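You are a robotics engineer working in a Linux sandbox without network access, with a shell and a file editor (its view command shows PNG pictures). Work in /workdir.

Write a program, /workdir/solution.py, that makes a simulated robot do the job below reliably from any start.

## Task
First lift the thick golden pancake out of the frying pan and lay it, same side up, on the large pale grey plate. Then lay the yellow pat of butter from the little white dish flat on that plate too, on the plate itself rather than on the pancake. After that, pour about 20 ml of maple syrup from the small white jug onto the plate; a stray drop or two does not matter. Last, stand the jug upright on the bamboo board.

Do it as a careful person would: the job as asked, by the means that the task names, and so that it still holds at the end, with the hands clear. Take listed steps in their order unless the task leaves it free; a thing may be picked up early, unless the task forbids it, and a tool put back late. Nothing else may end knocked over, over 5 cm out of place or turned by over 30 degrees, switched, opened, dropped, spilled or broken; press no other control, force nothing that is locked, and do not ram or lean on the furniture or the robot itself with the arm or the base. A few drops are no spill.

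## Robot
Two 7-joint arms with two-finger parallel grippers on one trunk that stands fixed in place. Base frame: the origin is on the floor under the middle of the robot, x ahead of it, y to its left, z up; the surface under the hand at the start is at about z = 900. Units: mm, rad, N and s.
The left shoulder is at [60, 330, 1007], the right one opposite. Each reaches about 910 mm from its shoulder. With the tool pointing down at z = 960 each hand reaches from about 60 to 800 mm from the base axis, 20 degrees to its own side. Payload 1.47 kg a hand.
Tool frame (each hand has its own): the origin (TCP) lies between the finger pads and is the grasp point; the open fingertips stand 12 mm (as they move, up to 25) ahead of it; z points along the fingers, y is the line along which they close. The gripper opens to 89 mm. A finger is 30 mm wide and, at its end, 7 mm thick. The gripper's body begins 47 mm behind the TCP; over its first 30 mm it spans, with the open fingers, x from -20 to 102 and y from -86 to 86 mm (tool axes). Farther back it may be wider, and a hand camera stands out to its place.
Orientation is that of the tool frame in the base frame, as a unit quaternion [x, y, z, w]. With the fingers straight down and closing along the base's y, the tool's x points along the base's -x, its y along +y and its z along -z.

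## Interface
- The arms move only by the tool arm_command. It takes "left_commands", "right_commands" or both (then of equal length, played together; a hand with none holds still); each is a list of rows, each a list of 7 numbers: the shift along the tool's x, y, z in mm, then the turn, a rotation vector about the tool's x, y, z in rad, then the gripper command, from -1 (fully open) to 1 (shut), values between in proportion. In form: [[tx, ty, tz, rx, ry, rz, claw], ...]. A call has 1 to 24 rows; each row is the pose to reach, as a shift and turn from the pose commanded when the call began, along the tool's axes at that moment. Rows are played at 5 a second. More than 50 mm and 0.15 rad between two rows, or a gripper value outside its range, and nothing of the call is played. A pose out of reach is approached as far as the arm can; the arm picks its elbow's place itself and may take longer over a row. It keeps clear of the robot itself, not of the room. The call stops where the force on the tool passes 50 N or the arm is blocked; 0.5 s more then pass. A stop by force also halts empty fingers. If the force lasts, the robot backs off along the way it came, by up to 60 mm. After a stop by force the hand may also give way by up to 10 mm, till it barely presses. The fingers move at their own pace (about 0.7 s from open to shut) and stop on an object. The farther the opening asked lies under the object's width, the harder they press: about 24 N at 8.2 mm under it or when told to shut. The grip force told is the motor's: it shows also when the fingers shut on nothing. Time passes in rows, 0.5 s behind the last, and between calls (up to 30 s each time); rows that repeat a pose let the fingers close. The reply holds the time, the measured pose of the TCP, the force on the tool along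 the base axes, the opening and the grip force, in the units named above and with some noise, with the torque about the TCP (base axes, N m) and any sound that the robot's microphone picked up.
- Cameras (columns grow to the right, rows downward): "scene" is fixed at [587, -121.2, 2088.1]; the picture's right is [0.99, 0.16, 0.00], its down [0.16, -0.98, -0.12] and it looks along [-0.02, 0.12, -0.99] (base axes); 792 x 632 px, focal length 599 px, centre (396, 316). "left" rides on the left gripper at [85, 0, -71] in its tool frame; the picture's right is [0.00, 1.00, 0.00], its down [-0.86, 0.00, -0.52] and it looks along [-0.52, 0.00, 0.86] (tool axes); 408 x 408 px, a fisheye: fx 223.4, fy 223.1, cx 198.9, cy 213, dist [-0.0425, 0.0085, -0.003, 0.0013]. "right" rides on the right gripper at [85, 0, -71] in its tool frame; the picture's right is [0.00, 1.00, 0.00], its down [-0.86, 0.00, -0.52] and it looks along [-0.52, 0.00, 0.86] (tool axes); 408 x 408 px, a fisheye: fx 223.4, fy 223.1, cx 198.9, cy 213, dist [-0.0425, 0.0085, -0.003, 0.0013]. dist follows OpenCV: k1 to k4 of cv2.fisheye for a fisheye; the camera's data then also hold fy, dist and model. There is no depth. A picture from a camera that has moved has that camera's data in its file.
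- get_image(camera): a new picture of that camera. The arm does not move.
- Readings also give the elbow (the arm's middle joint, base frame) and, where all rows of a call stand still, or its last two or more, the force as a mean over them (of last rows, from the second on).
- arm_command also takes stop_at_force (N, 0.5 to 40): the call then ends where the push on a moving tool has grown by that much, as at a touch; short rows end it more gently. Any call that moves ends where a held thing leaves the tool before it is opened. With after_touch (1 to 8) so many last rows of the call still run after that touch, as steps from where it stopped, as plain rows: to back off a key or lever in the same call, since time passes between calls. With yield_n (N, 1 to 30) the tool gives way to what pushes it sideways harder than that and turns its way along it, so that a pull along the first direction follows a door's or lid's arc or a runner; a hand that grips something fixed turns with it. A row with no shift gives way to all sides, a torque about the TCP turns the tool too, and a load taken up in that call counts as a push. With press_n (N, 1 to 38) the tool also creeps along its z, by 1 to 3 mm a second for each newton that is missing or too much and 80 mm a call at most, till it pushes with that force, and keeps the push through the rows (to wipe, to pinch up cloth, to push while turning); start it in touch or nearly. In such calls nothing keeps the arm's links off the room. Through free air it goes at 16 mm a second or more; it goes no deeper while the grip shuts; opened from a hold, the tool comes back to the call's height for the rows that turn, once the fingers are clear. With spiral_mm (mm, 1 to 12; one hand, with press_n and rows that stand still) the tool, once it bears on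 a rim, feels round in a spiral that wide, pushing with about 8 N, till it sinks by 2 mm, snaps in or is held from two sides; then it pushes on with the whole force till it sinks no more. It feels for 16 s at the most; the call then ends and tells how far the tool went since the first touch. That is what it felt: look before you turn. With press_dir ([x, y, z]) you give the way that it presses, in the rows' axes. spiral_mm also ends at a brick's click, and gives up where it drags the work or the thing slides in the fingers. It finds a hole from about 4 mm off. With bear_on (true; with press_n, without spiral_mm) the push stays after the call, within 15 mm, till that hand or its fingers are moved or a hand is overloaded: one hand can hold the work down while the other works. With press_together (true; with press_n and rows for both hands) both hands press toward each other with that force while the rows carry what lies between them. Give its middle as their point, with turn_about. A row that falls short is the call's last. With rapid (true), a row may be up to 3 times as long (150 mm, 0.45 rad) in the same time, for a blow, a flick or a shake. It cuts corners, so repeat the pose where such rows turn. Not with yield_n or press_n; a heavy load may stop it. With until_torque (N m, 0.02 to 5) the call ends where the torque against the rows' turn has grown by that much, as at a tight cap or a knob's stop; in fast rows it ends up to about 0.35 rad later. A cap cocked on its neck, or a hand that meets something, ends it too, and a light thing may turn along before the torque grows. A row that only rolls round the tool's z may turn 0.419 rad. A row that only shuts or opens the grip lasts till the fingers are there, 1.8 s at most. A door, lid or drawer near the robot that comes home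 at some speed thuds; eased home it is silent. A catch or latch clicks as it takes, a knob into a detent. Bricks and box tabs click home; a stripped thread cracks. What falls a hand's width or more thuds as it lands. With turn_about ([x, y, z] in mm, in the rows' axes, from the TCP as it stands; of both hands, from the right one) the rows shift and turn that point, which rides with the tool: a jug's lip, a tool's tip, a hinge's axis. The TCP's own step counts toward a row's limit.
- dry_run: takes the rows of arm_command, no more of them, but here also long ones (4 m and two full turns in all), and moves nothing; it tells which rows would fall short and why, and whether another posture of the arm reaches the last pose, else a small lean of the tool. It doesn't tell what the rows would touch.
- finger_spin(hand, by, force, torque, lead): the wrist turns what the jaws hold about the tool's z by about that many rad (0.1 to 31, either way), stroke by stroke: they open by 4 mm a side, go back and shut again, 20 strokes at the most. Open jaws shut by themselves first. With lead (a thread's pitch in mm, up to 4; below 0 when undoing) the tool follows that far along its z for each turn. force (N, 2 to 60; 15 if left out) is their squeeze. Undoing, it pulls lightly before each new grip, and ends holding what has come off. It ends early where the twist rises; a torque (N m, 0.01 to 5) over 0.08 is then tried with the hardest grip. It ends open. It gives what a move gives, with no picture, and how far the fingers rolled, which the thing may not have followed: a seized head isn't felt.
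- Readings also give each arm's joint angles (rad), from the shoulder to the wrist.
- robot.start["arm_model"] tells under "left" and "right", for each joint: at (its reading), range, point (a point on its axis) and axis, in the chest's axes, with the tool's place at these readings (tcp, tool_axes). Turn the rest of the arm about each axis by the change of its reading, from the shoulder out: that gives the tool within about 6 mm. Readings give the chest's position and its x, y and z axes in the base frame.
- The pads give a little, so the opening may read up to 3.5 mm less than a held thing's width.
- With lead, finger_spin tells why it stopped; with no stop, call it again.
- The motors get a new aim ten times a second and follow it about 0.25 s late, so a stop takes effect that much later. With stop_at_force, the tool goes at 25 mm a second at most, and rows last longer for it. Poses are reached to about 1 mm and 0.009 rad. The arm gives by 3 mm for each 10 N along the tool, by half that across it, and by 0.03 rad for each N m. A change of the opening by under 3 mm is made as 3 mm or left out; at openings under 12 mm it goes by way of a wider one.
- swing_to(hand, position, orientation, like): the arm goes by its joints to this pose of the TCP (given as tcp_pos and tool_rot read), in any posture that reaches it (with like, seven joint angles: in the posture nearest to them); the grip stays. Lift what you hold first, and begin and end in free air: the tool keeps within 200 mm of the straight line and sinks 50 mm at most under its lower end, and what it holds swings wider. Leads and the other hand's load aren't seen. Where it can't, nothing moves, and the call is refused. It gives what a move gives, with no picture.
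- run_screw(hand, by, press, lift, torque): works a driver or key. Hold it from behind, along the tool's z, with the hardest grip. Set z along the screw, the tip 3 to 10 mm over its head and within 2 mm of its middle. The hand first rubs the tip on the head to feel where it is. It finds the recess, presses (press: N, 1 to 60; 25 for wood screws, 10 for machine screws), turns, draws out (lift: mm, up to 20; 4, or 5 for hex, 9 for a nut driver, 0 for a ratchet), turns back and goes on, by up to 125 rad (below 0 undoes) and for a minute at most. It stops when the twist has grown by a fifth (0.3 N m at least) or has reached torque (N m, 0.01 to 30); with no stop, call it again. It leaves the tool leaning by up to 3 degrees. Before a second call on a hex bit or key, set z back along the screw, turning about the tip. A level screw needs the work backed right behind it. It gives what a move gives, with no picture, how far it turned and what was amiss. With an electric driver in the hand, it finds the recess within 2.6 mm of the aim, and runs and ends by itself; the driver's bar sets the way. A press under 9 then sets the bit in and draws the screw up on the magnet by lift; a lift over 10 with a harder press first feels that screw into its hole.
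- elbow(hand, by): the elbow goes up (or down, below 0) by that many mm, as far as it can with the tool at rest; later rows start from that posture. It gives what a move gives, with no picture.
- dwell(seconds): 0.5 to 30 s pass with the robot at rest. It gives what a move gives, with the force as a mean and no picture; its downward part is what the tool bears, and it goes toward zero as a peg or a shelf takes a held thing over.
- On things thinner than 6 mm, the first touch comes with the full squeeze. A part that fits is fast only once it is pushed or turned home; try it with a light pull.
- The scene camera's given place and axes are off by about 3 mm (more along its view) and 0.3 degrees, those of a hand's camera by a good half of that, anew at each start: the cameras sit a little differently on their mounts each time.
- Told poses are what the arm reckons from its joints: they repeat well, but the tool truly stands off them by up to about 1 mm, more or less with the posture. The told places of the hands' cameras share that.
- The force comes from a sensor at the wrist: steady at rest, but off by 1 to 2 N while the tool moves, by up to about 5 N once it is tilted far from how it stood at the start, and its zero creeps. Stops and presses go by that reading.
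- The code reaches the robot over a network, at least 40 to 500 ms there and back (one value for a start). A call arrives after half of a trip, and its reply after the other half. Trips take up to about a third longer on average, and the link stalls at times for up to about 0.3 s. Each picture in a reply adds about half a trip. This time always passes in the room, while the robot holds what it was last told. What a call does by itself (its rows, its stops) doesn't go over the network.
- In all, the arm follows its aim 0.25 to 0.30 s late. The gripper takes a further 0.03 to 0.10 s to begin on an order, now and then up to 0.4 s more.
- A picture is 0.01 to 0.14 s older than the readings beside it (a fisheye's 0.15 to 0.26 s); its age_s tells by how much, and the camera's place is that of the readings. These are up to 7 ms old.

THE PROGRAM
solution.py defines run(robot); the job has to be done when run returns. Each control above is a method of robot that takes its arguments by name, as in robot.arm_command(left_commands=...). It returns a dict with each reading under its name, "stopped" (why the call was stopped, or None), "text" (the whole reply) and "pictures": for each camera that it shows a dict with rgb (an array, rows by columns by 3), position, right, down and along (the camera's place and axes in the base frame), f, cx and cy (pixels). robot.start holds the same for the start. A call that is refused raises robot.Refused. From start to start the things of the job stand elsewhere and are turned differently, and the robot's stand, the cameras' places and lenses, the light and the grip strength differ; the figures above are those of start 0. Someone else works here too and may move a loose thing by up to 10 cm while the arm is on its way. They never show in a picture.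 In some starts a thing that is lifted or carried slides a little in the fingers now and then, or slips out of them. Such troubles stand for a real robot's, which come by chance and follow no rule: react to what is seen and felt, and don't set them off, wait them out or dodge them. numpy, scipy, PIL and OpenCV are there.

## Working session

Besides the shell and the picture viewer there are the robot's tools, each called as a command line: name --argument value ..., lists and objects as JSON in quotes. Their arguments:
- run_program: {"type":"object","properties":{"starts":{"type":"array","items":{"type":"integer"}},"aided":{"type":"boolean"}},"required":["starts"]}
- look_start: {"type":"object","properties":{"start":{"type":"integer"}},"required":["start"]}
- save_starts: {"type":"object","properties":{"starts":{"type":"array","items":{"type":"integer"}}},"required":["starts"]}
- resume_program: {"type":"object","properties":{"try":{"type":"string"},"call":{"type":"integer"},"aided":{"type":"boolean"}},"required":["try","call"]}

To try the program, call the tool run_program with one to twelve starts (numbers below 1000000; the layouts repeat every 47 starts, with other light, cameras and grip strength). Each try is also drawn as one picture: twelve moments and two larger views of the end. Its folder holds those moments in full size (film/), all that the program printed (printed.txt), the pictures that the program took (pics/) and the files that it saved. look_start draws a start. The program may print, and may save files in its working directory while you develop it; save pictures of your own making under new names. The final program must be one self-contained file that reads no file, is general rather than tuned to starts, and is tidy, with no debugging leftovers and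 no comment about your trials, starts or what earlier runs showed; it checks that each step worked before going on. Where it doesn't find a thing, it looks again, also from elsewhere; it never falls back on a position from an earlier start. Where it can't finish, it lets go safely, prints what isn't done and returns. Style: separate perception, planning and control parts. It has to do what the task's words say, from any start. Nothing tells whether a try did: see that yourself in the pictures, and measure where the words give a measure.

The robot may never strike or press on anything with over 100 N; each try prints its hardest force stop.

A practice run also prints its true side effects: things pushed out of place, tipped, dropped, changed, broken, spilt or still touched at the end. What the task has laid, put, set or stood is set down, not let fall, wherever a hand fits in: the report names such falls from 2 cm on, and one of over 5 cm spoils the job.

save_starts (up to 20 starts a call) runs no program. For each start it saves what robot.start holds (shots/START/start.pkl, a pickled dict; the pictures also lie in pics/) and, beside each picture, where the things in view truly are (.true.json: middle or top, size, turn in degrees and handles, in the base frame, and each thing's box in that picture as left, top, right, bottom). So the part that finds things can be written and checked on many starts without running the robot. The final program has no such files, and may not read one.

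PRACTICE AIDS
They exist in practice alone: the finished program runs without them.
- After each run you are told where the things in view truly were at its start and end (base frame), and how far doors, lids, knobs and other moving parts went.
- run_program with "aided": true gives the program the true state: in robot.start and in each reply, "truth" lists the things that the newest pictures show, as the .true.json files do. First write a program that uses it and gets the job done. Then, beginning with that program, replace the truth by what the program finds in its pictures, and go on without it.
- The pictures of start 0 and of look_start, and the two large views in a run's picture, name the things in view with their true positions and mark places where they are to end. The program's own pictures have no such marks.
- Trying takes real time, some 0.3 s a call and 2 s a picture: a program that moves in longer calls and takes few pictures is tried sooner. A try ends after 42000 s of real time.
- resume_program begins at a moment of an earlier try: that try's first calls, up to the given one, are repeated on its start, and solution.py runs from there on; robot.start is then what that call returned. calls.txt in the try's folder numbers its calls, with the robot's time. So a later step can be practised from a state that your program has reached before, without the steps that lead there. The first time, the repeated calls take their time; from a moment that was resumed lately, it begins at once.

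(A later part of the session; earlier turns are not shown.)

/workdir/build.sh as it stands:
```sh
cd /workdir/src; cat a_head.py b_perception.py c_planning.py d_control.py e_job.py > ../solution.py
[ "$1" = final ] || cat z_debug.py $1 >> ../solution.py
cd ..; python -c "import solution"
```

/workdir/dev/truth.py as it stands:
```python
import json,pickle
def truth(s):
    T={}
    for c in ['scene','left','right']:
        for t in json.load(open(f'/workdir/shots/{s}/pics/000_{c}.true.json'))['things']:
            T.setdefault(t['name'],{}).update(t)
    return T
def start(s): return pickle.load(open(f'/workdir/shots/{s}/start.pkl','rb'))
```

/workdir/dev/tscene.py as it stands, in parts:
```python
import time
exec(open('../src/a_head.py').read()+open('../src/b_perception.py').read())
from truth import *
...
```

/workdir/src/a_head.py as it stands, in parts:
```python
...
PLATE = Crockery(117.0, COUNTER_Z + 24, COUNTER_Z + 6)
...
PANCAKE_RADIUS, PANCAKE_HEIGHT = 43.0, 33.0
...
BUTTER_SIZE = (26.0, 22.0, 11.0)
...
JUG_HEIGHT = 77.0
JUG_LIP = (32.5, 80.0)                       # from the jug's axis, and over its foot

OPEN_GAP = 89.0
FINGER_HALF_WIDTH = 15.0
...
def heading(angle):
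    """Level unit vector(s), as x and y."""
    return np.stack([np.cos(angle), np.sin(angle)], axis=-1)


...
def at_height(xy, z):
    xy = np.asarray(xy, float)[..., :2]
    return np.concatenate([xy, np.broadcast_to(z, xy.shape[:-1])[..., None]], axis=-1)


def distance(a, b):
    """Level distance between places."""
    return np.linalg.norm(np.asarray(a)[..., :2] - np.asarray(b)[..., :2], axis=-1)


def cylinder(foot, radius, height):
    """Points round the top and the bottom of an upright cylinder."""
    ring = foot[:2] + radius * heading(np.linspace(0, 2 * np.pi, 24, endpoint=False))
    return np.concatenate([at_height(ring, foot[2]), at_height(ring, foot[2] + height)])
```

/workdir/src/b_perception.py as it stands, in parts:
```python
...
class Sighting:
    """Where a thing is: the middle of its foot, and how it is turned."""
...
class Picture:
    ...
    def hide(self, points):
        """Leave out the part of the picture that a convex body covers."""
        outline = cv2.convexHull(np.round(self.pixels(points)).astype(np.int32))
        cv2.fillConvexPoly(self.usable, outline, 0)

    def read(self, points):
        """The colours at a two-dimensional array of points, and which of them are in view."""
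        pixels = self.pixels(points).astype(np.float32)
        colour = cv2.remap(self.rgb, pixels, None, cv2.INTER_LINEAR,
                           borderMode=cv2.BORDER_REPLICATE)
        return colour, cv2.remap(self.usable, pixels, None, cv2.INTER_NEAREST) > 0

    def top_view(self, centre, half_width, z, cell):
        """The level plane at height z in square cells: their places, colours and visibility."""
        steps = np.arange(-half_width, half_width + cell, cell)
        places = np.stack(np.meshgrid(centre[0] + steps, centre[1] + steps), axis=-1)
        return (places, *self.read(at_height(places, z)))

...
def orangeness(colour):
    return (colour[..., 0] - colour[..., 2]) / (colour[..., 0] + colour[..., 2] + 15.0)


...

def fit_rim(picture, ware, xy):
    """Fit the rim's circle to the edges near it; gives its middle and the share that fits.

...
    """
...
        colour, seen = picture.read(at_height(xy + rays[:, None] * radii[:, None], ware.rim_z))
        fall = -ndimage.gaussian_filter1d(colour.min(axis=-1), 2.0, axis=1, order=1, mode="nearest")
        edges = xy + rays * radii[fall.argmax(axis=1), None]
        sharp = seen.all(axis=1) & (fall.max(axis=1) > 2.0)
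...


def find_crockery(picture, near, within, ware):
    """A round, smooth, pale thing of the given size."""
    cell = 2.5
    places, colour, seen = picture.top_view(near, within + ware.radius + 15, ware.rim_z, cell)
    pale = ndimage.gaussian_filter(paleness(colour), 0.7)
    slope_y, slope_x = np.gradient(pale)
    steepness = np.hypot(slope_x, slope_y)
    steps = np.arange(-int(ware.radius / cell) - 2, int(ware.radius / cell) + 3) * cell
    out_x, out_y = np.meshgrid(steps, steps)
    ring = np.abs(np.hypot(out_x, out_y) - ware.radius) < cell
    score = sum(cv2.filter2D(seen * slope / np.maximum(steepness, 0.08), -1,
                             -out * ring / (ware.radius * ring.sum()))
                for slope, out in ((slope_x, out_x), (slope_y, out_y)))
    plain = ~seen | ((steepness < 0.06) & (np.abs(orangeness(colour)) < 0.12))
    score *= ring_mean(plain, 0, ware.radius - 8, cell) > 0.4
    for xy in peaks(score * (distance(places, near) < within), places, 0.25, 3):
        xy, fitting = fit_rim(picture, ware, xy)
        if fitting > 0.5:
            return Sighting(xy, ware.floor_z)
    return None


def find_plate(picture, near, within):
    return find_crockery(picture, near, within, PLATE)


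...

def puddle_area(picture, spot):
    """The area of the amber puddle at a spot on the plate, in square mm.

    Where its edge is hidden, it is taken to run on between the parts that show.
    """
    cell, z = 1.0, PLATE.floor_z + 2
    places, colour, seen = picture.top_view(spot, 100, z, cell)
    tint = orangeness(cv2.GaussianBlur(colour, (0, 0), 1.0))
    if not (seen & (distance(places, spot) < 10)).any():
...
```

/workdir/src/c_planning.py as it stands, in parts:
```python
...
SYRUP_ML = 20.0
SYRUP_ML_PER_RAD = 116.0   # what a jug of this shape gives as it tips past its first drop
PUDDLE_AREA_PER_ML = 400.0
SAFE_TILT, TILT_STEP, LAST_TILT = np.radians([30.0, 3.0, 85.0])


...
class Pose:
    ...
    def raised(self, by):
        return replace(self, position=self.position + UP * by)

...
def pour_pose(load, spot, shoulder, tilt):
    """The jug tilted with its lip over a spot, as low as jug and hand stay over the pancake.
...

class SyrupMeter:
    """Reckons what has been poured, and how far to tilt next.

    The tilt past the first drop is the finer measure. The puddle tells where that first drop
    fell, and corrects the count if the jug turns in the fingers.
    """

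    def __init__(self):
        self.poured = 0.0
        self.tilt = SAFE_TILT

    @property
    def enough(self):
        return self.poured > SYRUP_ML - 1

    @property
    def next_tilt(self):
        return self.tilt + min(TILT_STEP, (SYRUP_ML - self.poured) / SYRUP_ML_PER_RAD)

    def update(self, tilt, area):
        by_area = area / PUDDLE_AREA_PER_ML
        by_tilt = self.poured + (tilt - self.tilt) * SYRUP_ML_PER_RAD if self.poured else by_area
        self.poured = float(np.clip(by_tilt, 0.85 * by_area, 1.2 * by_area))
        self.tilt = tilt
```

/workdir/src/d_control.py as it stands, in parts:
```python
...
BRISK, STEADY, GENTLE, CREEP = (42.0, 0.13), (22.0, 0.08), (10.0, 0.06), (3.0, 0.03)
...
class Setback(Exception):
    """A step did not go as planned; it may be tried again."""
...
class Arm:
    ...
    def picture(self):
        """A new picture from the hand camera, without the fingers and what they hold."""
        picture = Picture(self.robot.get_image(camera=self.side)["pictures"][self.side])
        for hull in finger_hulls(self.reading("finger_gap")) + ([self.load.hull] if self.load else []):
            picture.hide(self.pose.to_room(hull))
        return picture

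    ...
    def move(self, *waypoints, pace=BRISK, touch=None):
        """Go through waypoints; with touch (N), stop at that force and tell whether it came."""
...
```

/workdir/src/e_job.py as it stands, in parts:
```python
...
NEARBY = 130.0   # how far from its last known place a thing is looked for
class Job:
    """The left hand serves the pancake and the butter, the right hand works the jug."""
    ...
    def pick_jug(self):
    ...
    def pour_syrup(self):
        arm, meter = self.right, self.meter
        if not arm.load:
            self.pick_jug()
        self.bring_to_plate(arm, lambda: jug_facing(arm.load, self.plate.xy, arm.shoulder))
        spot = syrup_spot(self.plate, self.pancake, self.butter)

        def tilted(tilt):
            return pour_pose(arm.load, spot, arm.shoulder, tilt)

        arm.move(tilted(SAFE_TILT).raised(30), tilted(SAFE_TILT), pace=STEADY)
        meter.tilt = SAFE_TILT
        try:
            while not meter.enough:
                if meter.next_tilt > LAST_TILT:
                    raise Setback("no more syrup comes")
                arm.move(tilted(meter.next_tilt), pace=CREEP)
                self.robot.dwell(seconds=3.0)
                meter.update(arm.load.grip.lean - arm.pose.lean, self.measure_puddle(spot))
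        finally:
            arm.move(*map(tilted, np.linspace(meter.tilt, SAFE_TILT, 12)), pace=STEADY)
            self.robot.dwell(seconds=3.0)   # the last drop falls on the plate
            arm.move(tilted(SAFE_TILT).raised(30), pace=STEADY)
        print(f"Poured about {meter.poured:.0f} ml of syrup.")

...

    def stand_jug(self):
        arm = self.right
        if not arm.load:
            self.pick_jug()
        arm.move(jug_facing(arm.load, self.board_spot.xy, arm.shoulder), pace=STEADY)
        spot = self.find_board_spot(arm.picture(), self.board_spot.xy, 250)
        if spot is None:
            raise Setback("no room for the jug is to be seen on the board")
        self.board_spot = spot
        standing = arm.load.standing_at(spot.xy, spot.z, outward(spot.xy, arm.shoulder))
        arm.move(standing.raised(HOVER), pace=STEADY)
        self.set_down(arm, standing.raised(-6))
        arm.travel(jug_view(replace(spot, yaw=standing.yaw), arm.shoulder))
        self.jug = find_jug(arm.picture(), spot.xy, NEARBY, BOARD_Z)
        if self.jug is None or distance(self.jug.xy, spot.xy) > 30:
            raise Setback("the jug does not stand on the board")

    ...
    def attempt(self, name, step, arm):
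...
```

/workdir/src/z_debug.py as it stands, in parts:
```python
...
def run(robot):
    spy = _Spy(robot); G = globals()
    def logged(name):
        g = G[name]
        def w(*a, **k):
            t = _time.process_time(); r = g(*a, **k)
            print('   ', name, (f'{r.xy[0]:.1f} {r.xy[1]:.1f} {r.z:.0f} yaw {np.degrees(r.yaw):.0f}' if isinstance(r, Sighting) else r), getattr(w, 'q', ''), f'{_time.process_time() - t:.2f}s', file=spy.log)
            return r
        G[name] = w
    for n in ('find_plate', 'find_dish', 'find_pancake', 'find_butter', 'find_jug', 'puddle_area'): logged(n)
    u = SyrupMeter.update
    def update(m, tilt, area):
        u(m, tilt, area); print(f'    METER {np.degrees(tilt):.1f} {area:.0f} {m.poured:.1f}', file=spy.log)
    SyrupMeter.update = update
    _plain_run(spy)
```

```bash
cd /workdir; python - <<'E'
import re
def sub(f,a,b):
    s=open(f).read(); assert s.count(a)==1,(f,a,s.count(a)); open(f,'w').write(s.replace(a,b))
f='src/b_perception.py'
s=open(f).read()
a=s.index('def fit_rim');b=s.index('def find_crockery')
s=s[:a]+'''def fit_rim(picture, ware, xy):
    """Fit the rim's circle to the edges near it; gives its middle and the share that fits.

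    The radius is fitted too, as no lens has quite the focal length that is told.
    """
    rays, radius = heading(np.linspace(0, 2 * np.pi, 90, endpoint=False)), ware.radius
    for band in (10.0, 4.0):
        radii = radius + np.arange(-band, band + 0.5, 0.5)
        colour, seen = picture.read(at_height(xy + rays[:, None] * radii[:, None], ware.rim_z))
        fall = -ndimage.gaussian_filter1d(colour.min(axis=-1), 2.0, axis=1, order=1, mode="nearest")
        edges = xy + rays * radii[fall.argmax(axis=1), None]
        sharp = seen.all(axis=1) & (fall.max(axis=1) > 2.0)
        for _ in range(8):
            miss = distance(edges, xy) - radius
            weight = sharp / np.hypot(1, miss / 1.5)
            slopes = np.column_stack([rays, np.ones(len(rays))]) * weight[:, None]
            *shift, growth = np.linalg.lstsq(slopes, miss * weight, rcond=None)[0]
            xy, radius = xy + shift, np.clip(radius + growth, 0.93 * ware.radius, 1.06 * ware.radius)
    return xy, (sharp & (np.abs(miss) < 2.0)).sum() / max(seen.all(axis=1).sum(), 40)


'''+s[b:]
open(f,'w').write(s)
E
bash build.sh; cd dev; cat tscene.py | head -40; cat thand.py | head -60
```

```text
import time
exec(open('../src/a_head.py').read()+open('../src/b_perception.py').read())
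from truth import *
def jugtrue(t):
    y=np.radians(t['yaw'])+np.pi;return np.array(t['centre'][:2])+13*heading(y),y
if __name__=='__main__':
  for s in range(35):
    T=truth(s);P=Picture(start(s)['pictures']['scene']);t0=time.time()
    e=lambda f,c:None if f is None else np.round(f.xy-np.array(c[:2])).astype(int)
    pl=find_plate(P,[450,0],550);di=find_dish(P,[450,0],550);ca=find_pancake(P,[500,200],550);j=find_jug(P,[400,-200],400)
    c,y=jugtrue(T['syrup jug']);b=find_room_on_board(P,[550,0],600)
    print(s,'pl',e(pl,T['serving plate']['centre']),'di',e(di,T['butter pat']['centre']),'ca',e(ca,T['golden pancake']['centre']),ca and round(ca.yaw,1),'jug',e(j,c),j and round(np.degrees(wrap(j.yaw-y))),find_jug.q[:2],'bo',b and (len(b[0])*9//1000,int(b[1].max())),round(time.time()-t0,1))
from tscene import *
import glob,sys,pickle,os
def things(o):
    t=o.get('truth') or [];T={}
    if isinstance(t,dict): t=t.get('things',t)
    for x in t:T.setdefault(x['name'],{}).update(x)
    return T
if __name__=='__main__':
  what=sys.argv[1]
  for f in [f for p in sys.argv[2:] for f in sorted(glob.glob('/workdir/runs/'+p))]:
    d=pickle.load(open(f,'rb'));T=things(d)
    if 'scene' in f:continue
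    n={'cake':'golden pancake','butter':'butter pat','jug':'syrup jug','plate':'serving plate','dish':'butter dish'}[what]
    if n not in T:continue
    t=T[n];c=np.array(t['centre']);P=Picture(d);off=distance(P.position,c);h=P.position[2]-c[2]
    if off>(130 if what=='plate' else 70):continue
    e=lambda f,c:None if f is None else np.round(f.xy-np.array(c[:2]),1)
    if what=='cake':
        if d['read']['left_finger_gap']<85:continue
        r=find_pancake(P,c,100);out=(e(r,c),r and r.z,t['top_z']-33)
    if what=='butter':
        k=np.array(t['corners']);dd=sorted([k[0]-k[3],k[0]-k[1]],key=np.linalg.norm)[1]
        if d['read']['left_finger_gap']<30:continue
        find_butter.q=None;r=find_butter(P,c,70,t['top_z']-11);out=(e(r,c),r and round(np.degrees(wrap(r.yaw-bearing(dd),np.pi))),find_butter.q)
    if what=='jug':
        if d['read']['right_finger_gap']<85 or h<150:continue
        c,y=jugtrue(t);r=find_jug(P,c,100);out=(e(r,c),r and round(np.degrees(wrap(r.yaw-y))),find_jug.q)
    if what=='plate': out=(e(find_plate(P,c,110),c),)
    if what=='dish': out=(e(find_dish(P,c,110),c),)
    print(f[14:-4],int(off),int(h),*out)
```

```bash
cd /workdir/dev; python tscene.py | cut -d' ' -f1-12 | sed 's/ ca .*//' | paste - - - ; python thand.py plate '01[46]*/p0[0-3]*plate.pkl' | awk '{$1="";print}' | paste - - - - - -; python thand.py plate '016*/p0[23]*puddle.pkl' | awk '{$1="";print}' | paste - - - - - -;  python thand.py dish '01[346]*/p0*.pkl' | awk '{$1="";print}' | paste - - - - - -
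```

```text
0 pl [-1 -1] di [-2  1]	1 pl [-3 -4] di [-5 -3]	2 pl [1 0] di [ 409 -193]
3 pl [-6  2] di [-7  3]	4 pl [ 5 -3] di [ 4 -3]	5 pl [7 1] di [7 3]
6 pl [-2  3] di [-1  4]	7 pl [-3 -1] di [-4  0]	8 pl [0 7] di [-2 10]
9 pl [-3 -2] di [-4 -2]	10 pl [ 9 -7] di [ 7 -8]	11 pl [-6 10] di [-6 13]
12 pl [ 2 -4] di [ 1 -2]	13 pl [ 1 -6] di [-1 -5]	14 pl [-5 -5] di [-5 -5]
15 pl [2 1] di [1 3]	16 pl [-3 -2] di [-3 -2]	17 pl [-2  0] di [-2  0]
18 pl [-2 -3] di [-3 -3]	19 pl [2 3] di [0 6]	20 pl [-2 -5] di [-3 -4]
21 pl [1 4] di [1 5]	22 pl [8 0] di [9 0]	23 pl [ 3 -3] di [ 1 -3]
24 pl [-2 -3] di [-3 -4]	25 pl [ 9 -2] di [ 9 -1]	26 pl [ 1 -9] di [ 1 -8]
27 pl [ 0 -1] di [0 0]	28 pl [-3 -2] di [-3 -1]	29 pl [-1 -6] di [-1 -5]
30 pl [-8  0] di [-10   2]	31 pl [ 3 -3] di [ 3 -1]	32 pl [ 3 -1] di [ 2 -1]
33 pl [-2  3] di [-3  4]	34 pl [ 3 -4] di [ 1 -2]	
 2 232 [0.8 0.2]	 0 234 [0.7 0.4]	 0 234 [0.6 0.6]	 116 136 [1.6 0.4]	 116 129 [1.3 0.1]	 0 232 [0.7 0.6]
 0 234 [0.4 0.3]	 0 234 [0.6 0.2]	 11 231 [0.4 0.3]	 0 233 [0.5 0.1]	 0 233 [0.5 0.1]	 85 159 [0.3 0.6]
 84 151 [0.3 0.7]	 0 233 [0.5 0.4]	 0 233 [0.4 0.2]	 0 233 [0.5 0.2]	 47 175 [-0.2 0.1]	 48 176 [-0.2 0.2]
 0 233 [0.4 0.3]	 0 232 [ 0.3 -0.1]	 0 232 [ 0.3 -0.1]	 6 233 [0.9 0.8]	 1 233 [0.8 0.8]	 1 233 [0.8 0.9]
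 116 137 [2.7 0.8]	 117 129 [3.1 1. ]	 1 233 [0.8 0.7]	 1 233 [0.8 0.8]	 1 233 [0.8 0.9]	 49 177 [0.2 1.3]
 50 176 [0.4 1. ]	 3 233 [0.8 0.9]	 2 233 [0.9 0.9]	 2 233 [0.9 0.9]	 7 234 [0.1 0.9]	 4 233 [-0.3 1.2]
 4 233 [-0.3 1.2]	 97 150 [3.3 3. ]	 97 143 [3.8 3.1]	 2 233 [0. 1.2]	 5 232 [-0.3 1.1]	 5 232 [-0.2 1.3]
 52 176 [0. 2.9]	 52 176 [-0.5 2.9]	 7 233 [-0.3 1.1]	 6 232 [0.1 1.4]	 6 232 [-0. 1.4]	 4 232 [-0. 0.3]
 0 234 [0. 0.5]	 0 234 [-0.2 0.9]	 117 135 [0.2 0.9]	 118 128 [-0.8 1. ]	 0 233 [-0.1 0.9]	 0 233 [-0.1 0.8]
 0 233 [-0.1 0.8]	 48 176 [-0.5 0.5]	 47 177 [-0.6 0.4]	 1 232 [0.5 0.5]	 0 233 [0. 0.7]	 0 233 [-0. 0.6]
 1 231 [0.9 0.1]	 0 233 [0.6 0.5]	 117 138 [1.9 0.4]	 116 138 [1.6 0.6]	 1 232 [0.8 0.3]	 0 234 [0.5 1.4]
 53 176 [1.3 0.1]	 53 177 [0.8 0.5]	 2 233 [0.8 0.2]	 1 233 [0.5 0.5]	 85 211 [ 3.8 -0.2]	 82 209 [ 4.3 -1. ]
 10 231 [0.4 0.1]	 0 233 [0.5 0.1]	 86 161 [0.4 0.8]	 84 162 [0.3 0.5]	 1 232 [0.4 0.2]	 0 233 [0.3 0.2]
 55 176 [-0.5 -0.1]	 55 176 [-0.2 -0.1]	 0 233 [0.5 0.3]	 0 233 [0.5 0.4]	 84 210 [ 0.3 -0.9]	 87 209 [ 0.6 -0.9]
 84 210 [ 0.5 -0.8]	 87 210 [ 0.3 -0.7]	 85 209 [ 0.3 -0.9]	 88 210 [ 0.2 -0.5]	 85 208 [-0. -0.8]	 5 232 [0.7 0.7]
 1 232 [0.6 0.8]	 116 139 [2.8 0.9]	 117 140 [3.2 0.8]	 1 233 [0.9 0.9]	 1 234 [0.6 0.6]	 52 175 [0.8 1.3]
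 54 176 [0.4 1. ]	 4 233 [0.5 0.8]	 0 232 [0.6 0.8]	 85 210 [-2.3 -1.1]	 89 209 [-2.2 -1.1]	 84 211 [-1.9 -0.9]
 89 211 [-2.4 -1. ]	 83 209 [-2.3 -1. ]	 89 211 [-2.1 -1. ]	 83 210 [-1.8 -1.3]	 91 209 [-2.3 -1.2]	 91 210 [-2. -1.2]
 83 210 [-2.2 -1. ]	 89 210 [-2.2 -0.8]	 83 210 [-2.2 -1.2]	 89 210 [-2.3 -1.3]	 84 211 [-2.2 -1. ]	 90 209 [-2.3 -1.1]
 84 211 [-1.7 -0.8]	 85 210 [-1.8 -0.9]	 90 210 [-2.2 -1. ]	 84 209 [-2. -1.2]	 89 210 [-2.1 -1. ]	 8 231 [0.4 0.9]
 4 233 [-0.1 1.3]	 4 233 [-0. 0.7]	 4 234 [0.1 1. ]	 103 148 [4. 2.7]	 103 147 [4.1 3. ]	 2 232 [0.1 1.2]
 4 233 [0.1 1.1]	 56 177 [-2.3 -0.6]	 58 177 [-2.7 -0.3]	 7 232 [-0.3 1.2]	 6 234 [-0.1 1.1]	 88 209 [ 0.7 -1.1]
 83 209 [ 0.9 -0.8]	 86 209 [ 0.7 -1.3]				
 70 136 [-0.5 -3. ]	 69 133 [-0.2 -3.5]	 72 128 [-0.4 -3.5]	 74 122 [-0.2 -3.5]	 76 117 [-0.3 -3.8]	 76 110 [-0.1 -4.2]
 77 104 [-0.1 -4.4]	 78 98 [ 0.2 -4.9]	 80 91 [ 0.3 -5.2]	 81 84 [ 0.4 -5.7]	 80 79 [ 0.6 -5.8]	 81 71 [-0. -6.]
 82 64 None	 82 60 None	 82 60 None	 82 59 None	 82 60 None	 73 137 [ 0.8 -1.9]
 74 133 [ 0.8 -2. ]	 77 128 [ 0.9 -2.4]	 77 122 [ 0.9 -2.1]	 79 117 [ 0.6 -2.5]	 81 110 [ 0.5 -2.7]	 81 105 [ 1. -2.9]
 83 99 [ 1. -3.1]	 84 91 [ 0.9 -3.4]	 84 85 [ 1. -3.9]	 85 79 [ 1.3 -4.5]	 86 71 [ 1.4 -4.6]	 86 65 [ 0.9 -4.9]
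 86 62 [ 1.6 -5.1]	 66 137 [-0.5 -3.4]	 69 132 [-0.6 -3.6]	 70 126 [-0.5 -3.5]	 71 121 [-0.5 -3.6]	 73 115 [-0.6 -3.9]
 75 110 [-0.5 -3.8]	 75 103 [-0.4 -4.3]	 76 98 [-0.2 -4.5]	 76 90 [ 0.1 -4.6]	 78 84 [-0.3 -5.2]	 78 77 [-0.4 -5.2]
 79 70 [ 0.4 -6.5]	 80 64 [-0.3 -6.3]	 79 60 [-0.5 -6.6]	 79 60 [ 0.6 -7.2]	 79 60 [ 0.8 -7. ]	
 1 203 [0.5 0.8]	 14 168 [-0.5 0.3]	 14 137 None	 1 202 [-0.2 0.1]	 14 167 [0.3 0.3]	 14 137 None
 3 203 [1.7 1.3]	 16 167 [1.3 1.1]	 15 138 None	 13 218 [0.2 0.3]	 14 177 [-0.4 0.3]	 14 218 [-0.3 0. ]
 13 177 [-0.7 -0.1]	 15 218 [-0.2 -0. ]	 13 177 [-0.9 0. ]	 14 218 [-0.2 -0.1]	 14 177 [-0.3 -0.5]	 14 218 [-0.3 -0.2]
 14 177 [ 0.3 -0.3]	 13 216 [-0.4 0. ]	 14 177 [-0.6 -0. ]	 14 217 [0.6 0.2]	 17 177 [0.8 0.1]	 23 217 [0.8 0.6]
 15 177 [0.8 1. ]	 13 216 [-0.8 0.5]	 13 177 [-1.9 0.3]	 15 193 [ 1.3 -1.1]	 16 193 [ 0.8 -0.9]	 9 190 [ 0.2 -0.4]
 16 192 [0.1 0.2]	 19 192 [1.2 0.1]	 15 192 [1.1 0.2]	 16 193 [-0.5 -2.6]	 17 193 [-0.3 -2.8]	
```

```bash
cd /workdir; cat > dev/ed.py <<'E'
def sub(f,a,b):
    f='/workdir/src/'+f; s=open(f).read(); assert s.count(a)==1,(f,a,s.count(a)); open(f,'w').write(s.replace(a,b))
def span(f,a,b,new):
    f='/workdir/src/'+f; s=open(f).read(); i=s.index(a); j=len(s) if b is None else s.index(b,i+1); open(f,'w').write(s[:i]+new+s[j:])
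E
cd dev; python - <<'E'
from ed import *
span('b_perception.py','def puddle_area',None,'''def whole_area(places, blob, hidden):
    """A blob's area in cells; where its edge is hidden, it is taken to run on evenly."""
    offsets = places[blob] - places[blob].mean(axis=0)
    radii, angles = np.hypot(*offsets.T), np.arctan2(offsets[:, 1], offsets[:, 0])
    count = 36
    sectors = np.floor(angles / (2 * np.pi) * count).astype(int) % count
    outermost = np.ravel(ndimage.maximum_position(radii, sectors, np.arange(count)))
    shown = np.flatnonzero(~ndimage.binary_dilation(hidden, iterations=3)[blob][outermost])
    if len(shown) == 0:
        return blob.sum()
    edge = radii[outermost]
    full = np.maximum(edge, np.interp(np.arange(count), shown, edge[shown], period=count))
    return blob.sum() * np.sum(full ** 2) / np.sum(edge ** 2)


def puddle_volume(picture, spot):
    """The ml of syrup at a spot on the plate, by the puddle's size and the depth of its colour."""
    cell = 1.0
    places, colour, seen = picture.top_view(spot, 100, PLATE.floor_z + 2, cell)
    if not (seen & (distance(places, spot) < 10)).any():
        return None
    colour = cv2.GaussianBlur(colour, (0, 0), 1.0)
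    tint = orangeness(colour)
    amber = seen & (tint > min(np.percentile(tint[seen], 15), 0.08) + 0.14)
    amber = ndimage.binary_fill_holes(ndimage.binary_closing(amber, iterations=2))
    labels, _ = ndimage.label(ndimage.binary_opening(amber, iterations=3))
    at_spot = labels[(distance(places, spot) < 25) & (labels > 0)]
    if at_spot.size == 0:
        return 0.0
    puddle = labels == np.bincount(at_spot).argmax()
    bare = seen & ~amber
    bare &= colour[..., 2] >= np.median(colour[bare][:, 2])
    redness = np.log((colour[..., 0] + 1) / (colour[..., 1] + 1))
    depth = SYRUP_DEPTH_PER_REDNESS * (np.median(redness[puddle]) - np.median(redness[bare]))
    puddle_volume.q = (int(puddle.sum()), int(whole_area(places, puddle, ~seen)), round(float(depth), 2))
    return float(whole_area(places, puddle, ~seen) * cell ** 2 * max(depth, 0.0) / 1000)

''')
sub('a_head.py','''# from the jug's axis, and over its foot
''','''# from the jug's axis, and over its foot
SYRUP_DEPTH_PER_REDNESS = 7.0                # syrup this deep passes e times more red than green
''')
sub('c_planning.py','''PUDDLE_AREA_PER_ML = 400.0
SAFE_TILT, TILT_STEP, LAST_TILT = np.radians([30.0, 3.0, 85.0])
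''','''SAFE_TILT, FIRST_TILT, LAST_TILT = np.radians([28.0, 43.0, 88.0])
TILT_STEPS = np.radians([0.8, 3.0])   # the least and the most between two looks
''')
span('c_planning.py','class SyrupMeter',None,'''class SyrupMeter:
    """Reckons what has been poured, and how far to tilt next.

    It blends two measures: the puddle, and the tilt since the first drop fell.
    """

    def __init__(self):
        self.poured = 0.0
        self.highest_tilt = 0.0

    @property
    def enough(self):
        return self.poured > SYRUP_ML - 1

    @property
    def next_step(self):
        return np.clip((SYRUP_ML - self.poured) / SYRUP_ML_PER_RAD, *TILT_STEPS)

    def update(self, tilt, puddle):
        by_tilt = self.poured + max(0.0, tilt - self.highest_tilt) * SYRUP_ML_PER_RAD
        self.poured = (puddle + by_tilt) / 2 if self.poured > 1 else puddle
        self.highest_tilt = max(tilt, self.highest_tilt)

''')
span('e_job.py','        arm.move(tilted(SAFE_TILT).raised(30), tilted(SAFE_TILT)','    def stand_jug','''        tilt = FIRST_TILT
        arm.move(tilted(SAFE_TILT).raised(30), tilted(SAFE_TILT), pace=STEADY)
        try:
            while tilt < LAST_TILT:
                arm.move(tilted(tilt), pace=CREEP)
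                self.robot.dwell(seconds=3.0)
                meter.update(tilt, self.measure_puddle(spot))
                if meter.enough:
                    break
                tilt += meter.next_step
        finally:
            arm.move(*map(tilted, np.linspace(tilt, SAFE_TILT, 12)[1:]), pace=STEADY)
            self.robot.dwell(seconds=3.0)   # the last drop falls on the plate
            self.measure_puddle(spot)
            arm.move(tilted(SAFE_TILT).raised(30), pace=STEADY)
        print(f"Poured about {meter.poured:.0f} ml of syrup.")

    def measure_puddle(self, spot):
        picture = self.right.picture()
        plate = find_plate(picture, self.plate.xy, NEARBY)
        if plate and distance(plate.xy, self.plate.xy) > 20:
            raise Setback("the plate has moved under the jug")
        picture.hide(cylinder(self.pancake.foot, PANCAKE_RADIUS + 7, PANCAKE_HEIGHT + 3))
        picture.hide(cylinder(self.butter.foot, BUTTER_SIZE[0], BUTTER_SIZE[2] + 3))
        puddle = puddle_volume(picture, spot)
        if puddle is None:
            raise Setback("the place of the puddle is not in view")
        return puddle

''')
sub('z_debug.py',"'puddle_area'","'puddle_volume'")
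sub('z_debug.py',"{area:.0f}","{area:.1f}")
E
cat > /workdir/src/x_dump.py <<'E'
def _dump(self):
    arm = self.right
    if not arm.load: self.pick_jug()
    spot = np.array([430., -230.])
    def t(a): return pour_pose(arm.load, spot, arm.shoulder, np.radians(a))
    arm.move(t(15).raised(50), pace=STEADY)
    arm.move(*[t(a) for a in range(20, 100, 4)], pace=STEADY); self.robot.dwell(seconds=3.0)
    with suppress(Setback): arm.move(*[t(a) for a in range(100, 133, 4)], pace=STEADY)
    self.robot.dwell(seconds=10.0); arm.picture()
    arm.move(*[t(a) for a in range(128, 0, -4)], pace=STEADY)
    raise SystemExit
Job.stand_jug = _dump
_run2 = run
def run(robot):
    with suppress(SystemExit): _run2(robot)
E
cat /workdir/src/x_dump.py > /workdir/src/x_base.py; cat >> /workdir/src/x_base.py <<'E'
def _only(self):
    self.plate = Sighting(np.array([400., 100.]), 906.)
    self.attempt('dump', self.stand_jug, self.right)
Job.run = _only
E
bash /workdir/build.sh x_dump.py
```

```text
(no output)
```

run_program --starts '[1,2,3,4,5,7,8,9]' --aided true

```text
start 1: the program ran to its end; ended at 239 s after 132 calls; force stops 0; side effects: none; picture: runs/017_start1/film.png
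truly, at the start (base frame, mm): golden pancake middle [799.0, 359.0, 960.0]; serving plate middle [440.0, 150.0, 912.0], turned -90.0 degrees; butter pat middle [420.0, 350.0, 914.0]; syrup jug middle [420.0, -37.0, 940.0], turned -50.0 degrees; bamboo board top [712.0, -160.0, 918.0], turned -90.0 degrees; butter dish middle [420.0, 350.0, 910.0], turned -90.0 degrees
truly, at the end (base frame, mm): golden pancake middle [484.0, 165.0, 922.0]; serving plate middle [440.0, 150.0, 912.0], turned -90.0 degrees; butter pat middle [399.0, 193.0, 912.0]; syrup jug middle [420.0, -37.0, 940.0], turned -50.0 degrees; bamboo board top [712.0, -160.0, 918.0], turned -90.0 degrees; butter dish middle [420.0, 350.0, 910.0], turned -90.0 degrees; back left knob middle [627.0, 525.0, 916.0], turned to 0.0 degrees (shut 0.0, open 160.0); oven temperature dial middle [287.0, 315.0, 806.0], turned to 0.0 degrees (shut 0.0, open 260.0); back right knob middle [627.0, 445.0, 916.0], turned to 0.0 degrees (shut 0.0, open 160.0); small dark pancake middle [642.0, -528.0, 929.0]; front left knob middle [627.0, 605.0, 916.0], turned to 0.0 degrees (shut 0.0, open 160.0)
truly, parts that move: oven mode dial turns from 0 (shut) to 270 (open) degrees: 0 at the start, 0 to 0 on the way, 0 at the end; back left knob turns from 0 (shut) to 160 (open) degrees: 0 at the start, 0 to 0 on the way, 0 at the end; oven temperature dial turns from 0 (shut) to 260 (open) degrees: 0 at the start, 0 to 0 on the way, 0 at the end; back right knob turns from 0 (shut) to 160 (open) degrees: 0 at the start, 0 to 0 on the way, 0 at the end; front left knob turns from 0 (shut) to 160 (open) degrees: 0 at the start, 0 to 0 on the way, 0 at the end; front right knob turns from 0 (shut) to 160 (open) degrees: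 0 at the start, 0 to 0 on the way, 0 at the end; top kitchen unit drawer slides from 0 (shut) to 475 (open) mm: 0 at the start, 0 to 0 on the way, 0 at the end; second kitchen unit drawer slides from 0 (shut) to 475 (open) mm: 0 at the start, 0 to 0 on the way, 0 at the end
Could not lay the butter on the plate at this attempt: the butter does not lie on the plate
Could not lay the butter on the plate at this attempt: the butter is not to be seen
Could not lay the butter on the plate at this attempt: the butter is not to be seen
Could not lay the butter on the plate at this attempt: the butter is not to be seen
Could not lay the butter on the plate at this attempt: the butter is not to be seen
Not done: lay the butter on the plate; pour the syrup; stand the jug on the board

start 2: the program ran to its end; ended at 226 s after 105 calls; force stops 0; side effects: spilled 52 ml or g; syrup jug is still touched; something was spilt; picture: runs/017_start2/film.png
truly, at the start (base frame, mm): golden pancake middle [749.0, 359.0, 960.0]; serving plate middle [350.0, 107.0, 912.0], turned 177.0 degrees; butter pat middle [370.0, 350.0, 914.0]; syrup jug middle [318.0, -138.0, 940.0], turned 47.0 degrees; bamboo board top [662.0, -160.0, 918.0], turned -90.0 degrees; butter dish middle [370.0, 350.0, 910.0], turned -90.0 degrees; bamboo board middle [662.0, -160.0, 909.0], turned -90.0 degrees; fork middle [650.0, -202.0, 929.0], turned -2.0 degrees; spoon middle [650.0, -245.0, 927.0], turned 1.0 degrees; top kitchen unit drawer middle [497.0, -92.0, 778.0], slid to 0.0 (shut 0.0, open 475.0); front right knob middle [577.0, 365.0, 916.0], turned to 0.0 degrees (shut 0.0, open 160.0)
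truly, at the end (base frame, mm): golden pancake middle [393.0, 126.0, 922.0]; serving plate middle [350.0, 107.0, 912.0], turned 177.0 degrees; butter pat middle [302.0, 161.0, 912.0]; syrup jug middle [440.0, -178.0, 989.0], turned 79.0 degrees; bamboo board top [662.0, -160.0, 918.0], turned -90.0 degrees; bamboo board middle [662.0, -160.0, 909.0], turned -90.0 degrees; top kitchen unit drawer middle [497.0, -92.0, 778.0], slid to 0.0 (shut 0.0, open 475.0); fork middle [650.0, -202.0, 929.0], turned -2.0 degrees; spoon middle [650.0, -245.0, 927.0], turned 1.0 degrees; butter dish middle [370.0, 350.0, 910.0], turned -90.0 degrees; small dark pancake middle [592.0, -528.0, 929.0]; back left knob middle [577.0, 525.0, 916.0], turned to 0.0 degrees (shut 0.0, open 160.0); back right knob middle [577.0, 445.0, 916.0], turned to 0.0 degrees (shut 0.0, open 160.0); cooling rack middle [650.0, -525.0, 908.0], turned -88.0 degrees; front left knob middle [577.0, 605.0, 916.0], turned to 0.0 degrees (shut 0.0, open 160.0); front right knob middle [577.0, 365.0, 916.0], turned to 0.0 degrees (shut 0.0, open 160.0)
truly, parts that move: top kitchen unit drawer slides from 0 (shut) to 475 (open) mm: 0 at the start, 0 to 0 on the way, 0 at the end; front right knob turns from 0 (shut) to 160 (open) degrees: 0 at the start, 0 to 0 on the way, 0 at the end; back left knob turns from 0 (shut) to 160 (open) degrees: 0 at the start, 0 to 0 on the way, 0 at the end; back right knob turns from 0 (shut) to 160 (open) degrees: 0 at the start, 0 to 0 on the way, 0 at the end; front left knob turns from 0 (shut) to 160 (open) degrees: 0 at the start, 0 to 0 on the way, 0 at the end; oven mode dial turns from 0 (shut) to 270 (open) degrees: 0 at the start, 0 to 0 on the way, 0 at the end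; oven temperature dial turns from 0 (shut) to 260 (open) degrees: 0 at the start, 0 to 0 on the way, 0 at the end
Poured about 20 ml of syrup.

start 3: the program ran to its end; ended at 214 s after 111 calls; force stops 0; side effects: spilled 42 ml or g; syrup jug is still touched; something was spilt; picture: runs/017_start3/film.png
truly, at the start (base frame, mm): golden pancake middle [749.0, 359.0, 960.0]; serving plate middle [390.0, 150.0, 912.0], turned -90.0 degrees; butter pat middle [370.0, 350.0, 914.0]; syrup jug middle [356.0, -111.0, 940.0], turned -16.0 degrees; bamboo board top [662.0, -160.0, 918.0], turned -90.0 degrees; butter dish middle [370.0, 350.0, 910.0], turned -90.0 degrees; oven temperature dial middle [237.0, 315.0, 806.0], turned to 0.0 degrees (shut 0.0, open 260.0); front right knob middle [577.0, 365.0, 916.0], turned to 0.0 degrees (shut 0.0, open 160.0); back right knob middle [577.0, 445.0, 916.0], turned to 0.0 degrees (shut 0.0, open 160.0)
truly, at the end (base frame, mm): golden pancake middle [434.0, 165.0, 922.0]; serving plate middle [390.0, 150.0, 912.0], turned -90.0 degrees; butter pat middle [342.0, 202.0, 912.0]; syrup jug middle [439.0, -182.0, 987.0], turned 81.0 degrees; bamboo board top [662.0, -160.0, 918.0], turned -90.0 degrees; bamboo board middle [662.0, -160.0, 909.0], turned -90.0 degrees; fork middle [650.0, -202.0, 929.0], turned -2.0 degrees; spoon middle [650.0, -245.0, 927.0], turned 1.0 degrees; butter dish middle [370.0, 350.0, 910.0], turned -90.0 degrees; small dark pancake middle [592.0, -528.0, 929.0]; back left knob middle [577.0, 525.0, 916.0], turned to 0.0 degrees (shut 0.0, open 160.0); back right knob middle [577.0, 445.0, 916.0], turned to 0.0 degrees (shut 0.0, open 160.0); cooling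 rack middle [650.0, -525.0, 908.0], turned -88.0 degrees; front left knob middle [577.0, 605.0, 916.0], turned to 0.0 degrees (shut 0.0, open 160.0); front right knob middle [577.0, 365.0, 916.0], turned to 0.0 degrees (shut 0.0, open 160.0); large dark pancake middle [706.0, -522.0, 931.0]
truly, parts that move: oven temperature dial turns from 0 (shut) to 260 (open) degrees: 0 at the start, 0 to 0 on the way, 0 at the end; front right knob turns from 0 (shut) to 160 (open) degrees: 0 at the start, 0 to 0 on the way, 0 at the end; back right knob turns from 0 (shut) to 160 (open) degrees: 0 at the start, 0 to 0 on the way, 0 at the end; back left knob turns from 0 (shut) to 160 (open) degrees: 0 at the start, 0 to 0 on the way, 0 at the end; front left knob turns from 0 (shut) to 160 (open) degrees: 0 at the start, 0 to 0 on the way, 0 at the end; oven mode dial turns from 0 (shut) to 270 (open) degrees: 0 at the start, 0 to 0 on the way, 0 at the end; top kitchen unit drawer slides from 0 (shut) to 475 (open) mm: 0 at the start, 0 to 0 on the way, 0 at the end; second kitchen unit drawer slides from 0 (shut) to 475 (open) mm: 0 at the start, 0 to 0 on the way, 0 at the end
Poured about 22 ml of syrup.

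start 4: the program ran to its end; ended at 214 s after 114 calls; force stops 0; side effects: spilled 35 ml or g; syrup jug is still touched; something was spilt; picture: runs/017_start4/film.png
truly, at the start (base frame, mm): golden pancake middle [799.0, 359.0, 960.0]; serving plate middle [440.0, 150.0, 912.0], turned -90.0 degrees; butter pat middle [420.0, 350.0, 914.0]; syrup jug middle [391.0, -166.0, 940.0], turned 63.0 degrees; bamboo board top [712.0, -160.0, 918.0], turned -90.0 degrees; butter dish middle [420.0, 350.0, 910.0], turned -90.0 degrees
truly, at the end (base frame, mm): golden pancake middle [483.0, 165.0, 922.0]; serving plate middle [440.0, 150.0, 912.0], turned -90.0 degrees; butter pat middle [396.0, 194.0, 912.0]; syrup jug middle [438.0, -176.0, 989.0], turned 81.0 degrees; bamboo board top [712.0, -160.0, 918.0], turned -90.0 degrees; bamboo board middle [712.0, -160.0, 909.0], turned -90.0 degrees; fork middle [700.0, -202.0, 929.0], turned -2.0 degrees; spoon middle [700.0, -245.0, 927.0], turned 1.0 degrees; butter dish middle [420.0, 350.0, 910.0], turned -90.0 degrees; small dark pancake middle [642.0, -528.0, 929.0]; back left knob middle [627.0, 525.0, 916.0], turned to 0.0 degrees (shut 0.0, open 160.0); back right knob middle [627.0, 445.0, 916.0], turned to 0.0 degrees (shut 0.0, open 160.0); cooling rack middle [700.0, -525.0, 908.0], turned -88.0 degrees; front left knob middle [627.0, 605.0, 916.0], turned to 0.0 degrees (shut 0.0, open 160.0)
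truly, parts that move: oven mode dial turns from 0 (shut) to 270 (open) degrees: 0 at the start, 0 to 0 on the way, 0 at the end; back left knob turns from 0 (shut) to 160 (open) degrees: 0 at the start, 0 to 0 on the way, 0 at the end; oven temperature dial turns from 0 (shut) to 260 (open) degrees: 0 at the start, 0 to 0 on the way, 0 at the end; back right knob turns from 0 (shut) to 160 (open) degrees: 0 at the start, 0 to 0 on the way, 0 at the end; front left knob turns from 0 (shut) to 160 (open) degrees: 0 at the start, 0 to 0 on the way, 0 at the end; front right knob turns from 0 (shut) to 160 (open) degrees: 0 at the start, 0 to 0 on the way, 0 at the end; top kitchen unit drawer slides from 0 (shut) to 475 (open) mm: 0 at the start, 0 to 0 on the way, 0 at the end; second kitchen unit drawer slides from 0 (shut) to 475 (open) mm: 0 at the start, 0 to 0 on the way, 0 at the end
Poured about 20 ml of syrup.

start 5: the program ran to its end; ended at 192 s after 113 calls; force stops 0; side effects: spilled 41 ml or g; syrup jug is still touched; something was spilt; picture: runs/017_start5/film.png
truly, at the start (base frame, mm): golden pancake middle [749.0, 409.0, 960.0]; serving plate middle [374.0, 106.0, 912.0], turned 0.0 degrees; butter pat middle [370.0, 400.0, 914.0]; syrup jug middle [338.0, -198.0, 940.0], turned -108.0 degrees; bamboo board top [662.0, -110.0, 918.0], turned -90.0 degrees; butter dish middle [370.0, 400.0, 910.0], turned -90.0 degrees
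truly, at the end (base frame, mm): golden pancake middle [417.0, 122.0, 922.0]; serving plate middle [374.0, 106.0, 912.0], turned 0.0 degrees; butter pat middle [332.0, 149.0, 912.0]; syrup jug middle [441.0, -186.0, 982.0], turned 70.0 degrees; bamboo board top [662.0, -110.0, 918.0], turned -90.0 degrees; fork middle [650.0, -152.0, 929.0], turned -2.0 degrees; bamboo board middle [662.0, -110.0, 909.0], turned -90.0 degrees; spoon middle [650.0, -195.0, 927.0], turned 1.0 degrees; butter dish middle [370.0, 400.0, 910.0], turned -90.0 degrees; small dark pancake middle [592.0, -478.0, 929.0]; cooling rack middle [650.0, -475.0, 908.0], turned -88.0 degrees; back right knob middle [577.0, 495.0, 916.0], turned to 0.0 degrees (shut 0.0, open 160.0); large dark pancake middle [706.0, -472.0, 931.0]; back left knob middle [577.0, 575.0, 916.0], turned to 0.0 degrees (shut 0.0, open 160.0); front right knob middle [577.0, 415.0, 916.0], turned to 0.0 degrees (shut 0.0, open 160.0); front left knob middle [577.0, 655.0, 916.0], turned to 0.0 degrees (shut 0.0, open 160.0)
truly, parts that move: back right knob turns from 0 (shut) to 160 (open) degrees: 0 at the start, 0 to 0 on the way, 0 at the end; back left knob turns from 0 (shut) to 160 (open) degrees: 0 at the start, 0 to 0 on the way, 0 at the end; front right knob turns from 0 (shut) to 160 (open) degrees: 0 at the start, 0 to 0 on the way, 0 at the end; oven temperature dial turns from 0 (shut) to 260 (open) degrees: 0 at the start, 0 to 0 on the way, 0 at the end; front left knob turns from 0 (shut) to 160 (open) degrees: 0 at the start, 0 to 0 on the way, 0 at the end; oven mode dial turns from 0 (shut) to 270 (open) degrees: 0 at the start, 0 to 0 on the way, 0 at the end; top kitchen unit drawer slides from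 0 (shut) to 475 (open) mm: 0 at the start, 0 to 0 on the way, 0 at the end; second kitchen unit drawer slides from 0 (shut) to 475 (open) mm: 0 at the start, 0 to 0 on the way, 0 at the end
Poured about 20 ml of syrup.

start 7: the program ran to its end; ended at 222 s after 110 calls; force stops 0; side effects: spilled 38 ml or g; syrup jug is still touched; something was spilt; picture: runs/017_start7/film.png
truly, at the start (base frame, mm): golden pancake middle [799.0, 309.0, 960.0]; serving plate middle [402.0, 60.0, 912.0], turned -88.0 degrees; butter pat middle [420.0, 300.0, 914.0]; syrup jug middle [393.0, -293.0, 940.0], turned -151.0 degrees; bamboo board top [712.0, -210.0, 918.0], turned -90.0 degrees; butter dish middle [420.0, 300.0, 910.0], turned -90.0 degrees
truly, at the end (base frame, mm): golden pancake middle [445.0, 78.0, 922.0]; serving plate middle [402.0, 60.0, 912.0], turned -88.0 degrees; butter pat middle [373.0, 92.0, 912.0]; syrup jug middle [440.0, -182.0, 988.0], turned 77.0 degrees; bamboo board top [712.0, -210.0, 918.0], turned -90.0 degrees; bamboo board middle [712.0, -210.0, 909.0], turned -90.0 degrees; fork middle [700.0, -252.0, 929.0], turned -2.0 degrees; spoon middle [700.0, -295.0, 927.0], turned 1.0 degrees; butter dish middle [420.0, 300.0, 910.0], turned -90.0 degrees; back left knob middle [627.0, 475.0, 916.0], turned to 0.0 degrees (shut 0.0, open 160.0); front left knob middle [627.0, 555.0, 916.0], turned to 0.0 degrees (shut 0.0, open 160.0); small dark pancake middle [642.0, -578.0, 929.0]; back right knob middle [627.0, 395.0, 916.0], turned to 0.0 degrees (shut 0.0, open 160.0)
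truly, parts that move: oven mode dial turns from 0 (shut) to 270 (open) degrees: 0 at the start, 0 to 0 on the way, 0 at the end; back left knob turns from 0 (shut) to 160 (open) degrees: 0 at the start, 0 to 0 on the way, 0 at the end; front left knob turns from 0 (shut) to 160 (open) degrees: 0 at the start, 0 to 0 on the way, 0 at the end; back right knob turns from 0 (shut) to 160 (open) degrees: 0 at the start, 0 to 0 on the way, 0 at the end; oven temperature dial turns from 0 (shut) to 260 (open) degrees: 0 at the start, 0 to 0 on the way, 0 at the end; front right knob turns from 0 (shut) to 160 (open) degrees: 0 at the start, 0 to 0 on the way, 0 at the end; top kitchen unit drawer slides from 0 (shut) to 475 (open) mm: 0 at the start, 0 to 0 on the way, 0 at the end; second kitchen unit drawer slides from 0 (shut) to 475 (open) mm: 0 at the start, 0 to 0 on the way, 0 at the end
Poured about 21 ml of syrup.

start 8: the program ran to its end; ended at 197 s after 110 calls; force stops 0; side effects: spilled 38 ml or g; syrup jug is still touched; something was spilt; picture: runs/017_start8/film.png
truly, at the start (base frame, mm): golden pancake middle [749.0, 359.0, 960.0]; serving plate middle [390.0, 150.0, 912.0], turned -90.0 degrees; butter pat middle [370.0, 350.0, 914.0]; syrup jug middle [360.0, -273.0, 940.0], turned -62.0 degrees; bamboo board top [662.0, -160.0, 918.0], turned -90.0 degrees; butter dish middle [370.0, 350.0, 910.0], turned -90.0 degrees; oven temperature dial middle [237.0, 315.0, 806.0], turned to 0.0 degrees (shut 0.0, open 260.0)
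truly, at the end (base frame, mm): golden pancake middle [433.0, 166.0, 922.0]; serving plate middle [390.0, 150.0, 912.0], turned -90.0 degrees; butter pat middle [350.0, 191.0, 912.0]; syrup jug middle [439.0, -180.0, 987.0], turned 79.0 degrees; bamboo board top [662.0, -160.0, 918.0], turned -90.0 degrees; bamboo board middle [662.0, -160.0, 909.0], turned -90.0 degrees; fork middle [650.0, -202.0, 929.0], turned -2.0 degrees; spoon middle [650.0, -245.0, 927.0], turned 1.0 degrees; butter dish middle [370.0, 350.0, 910.0], turned -90.0 degrees; small dark pancake middle [592.0, -528.0, 929.0]; back left knob middle [577.0, 525.0, 916.0], turned to 0.0 degrees (shut 0.0, open 160.0); back right knob middle [577.0, 445.0, 916.0], turned to 0.0 degrees (shut 0.0, open 160.0); cooling rack middle [650.0, -525.0, 908.0], turned -88.0 degrees; front left knob middle [577.0, 605.0, 916.0], turned to 0.0 degrees (shut 0.0, open 160.0); front right knob middle [577.0, 365.0, 916.0], turned to 0.0 degrees (shut 0.0, open 160.0); large dark pancake middle [706.0, -522.0, 931.0]
truly, parts that move: oven temperature dial turns from 0 (shut) to 260 (open) degrees: 0 at the start, 0 to 0 on the way, 0 at the end; back left knob turns from 0 (shut) to 160 (open) degrees: 0 at the start, 0 to 0 on the way, 0 at the end; back right knob turns from 0 (shut) to 160 (open) degrees: 0 at the start, 0 to 0 on the way, 0 at the end; front left knob turns from 0 (shut) to 160 (open) degrees: 0 at the start, 0 to 0 on the way, 0 at the end; front right knob turns from 0 (shut) to 160 (open) degrees: 0 at the start, 0 to 0 on the way, 0 at the end; oven mode dial turns from 0 (shut) to 270 (open) degrees: 0 at the start, 0 to 0 on the way, 0 at the end; top kitchen unit drawer slides from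 0 (shut) to 475 (open) mm: 0 at the start, 0 to 0 on the way, 0 at the end; second kitchen unit drawer slides from 0 (shut) to 475 (open) mm: 0 at the start, 0 to 0 on the way, 0 at the end
Poured about 20 ml of syrup.

start 9: the program ran to its end; ended at 200 s after 108 calls; force stops 0; side effects: spilled 56 ml or g; syrup jug is still touched; something was spilt; picture: runs/017_start9/film.png
truly, at the start (base frame, mm): golden pancake middle [749.0, 359.0, 960.0]; serving plate middle [355.0, 84.0, 912.0], turned 89.0 degrees; butter pat middle [370.0, 350.0, 914.0]; syrup jug middle [384.0, -164.0, 940.0], turned 52.0 degrees; bamboo board top [662.0, -160.0, 918.0], turned -90.0 degrees; butter dish middle [370.0, 350.0, 910.0], turned -90.0 degrees
truly, at the end (base frame, mm): golden pancake middle [399.0, 103.0, 923.0]; serving plate middle [355.0, 84.0, 912.0], turned 89.0 degrees; butter pat middle [316.0, 122.0, 912.0]; syrup jug middle [437.0, -177.0, 985.0], turned 82.0 degrees; bamboo board top [662.0, -160.0, 918.0], turned -90.0 degrees; bamboo board middle [662.0, -160.0, 909.0], turned -90.0 degrees; fork middle [650.0, -202.0, 929.0], turned -2.0 degrees; spoon middle [650.0, -245.0, 927.0], turned 1.0 degrees; butter dish middle [370.0, 350.0, 910.0], turned -90.0 degrees; small dark pancake middle [592.0, -528.0, 929.0]; back left knob middle [577.0, 525.0, 916.0], turned to 0.0 degrees (shut 0.0, open 160.0); back right knob middle [577.0, 445.0, 916.0], turned to 0.0 degrees (shut 0.0, open 160.0); cooling rack middle [650.0, -525.0, 908.0], turned -88.0 degrees; front right knob middle [577.0, 365.0, 916.0], turned to 0.0 degrees (shut 0.0, open 160.0); large dark pancake middle [706.0, -522.0, 931.0]
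truly, parts that move: back left knob turns from 0 (shut) to 160 (open) degrees: 0 at the start, 0 to 0 on the way, 0 at the end; back right knob turns from 0 (shut) to 160 (open) degrees: 0 at the start, 0 to 0 on the way, 0 at the end; front left knob turns from 0 (shut) to 160 (open) degrees: 0 at the start, 0 to 0 on the way, 0 at the end; front right knob turns from 0 (shut) to 160 (open) degrees: 0 at the start, 0 to 0 on the way, 0 at the end; oven mode dial turns from 0 (shut) to 270 (open) degrees: 0 at the start, 0 to 0 on the way, 0 at the end; oven temperature dial turns from 0 (shut) to 260 (open) degrees: 0 at the start, 0 to 0 on the way, 0 at the end; top kitchen unit drawer slides from 0 (shut) to 475 (open) mm: 0 at the start, 0 to 0 on the way, 0 at the end; second kitchen unit drawer slides from 0 (shut) to 475 (open) mm: 0 at the start, 0 to 0 on the way, 0 at the end
Poured about 21 ml of syrup.
```

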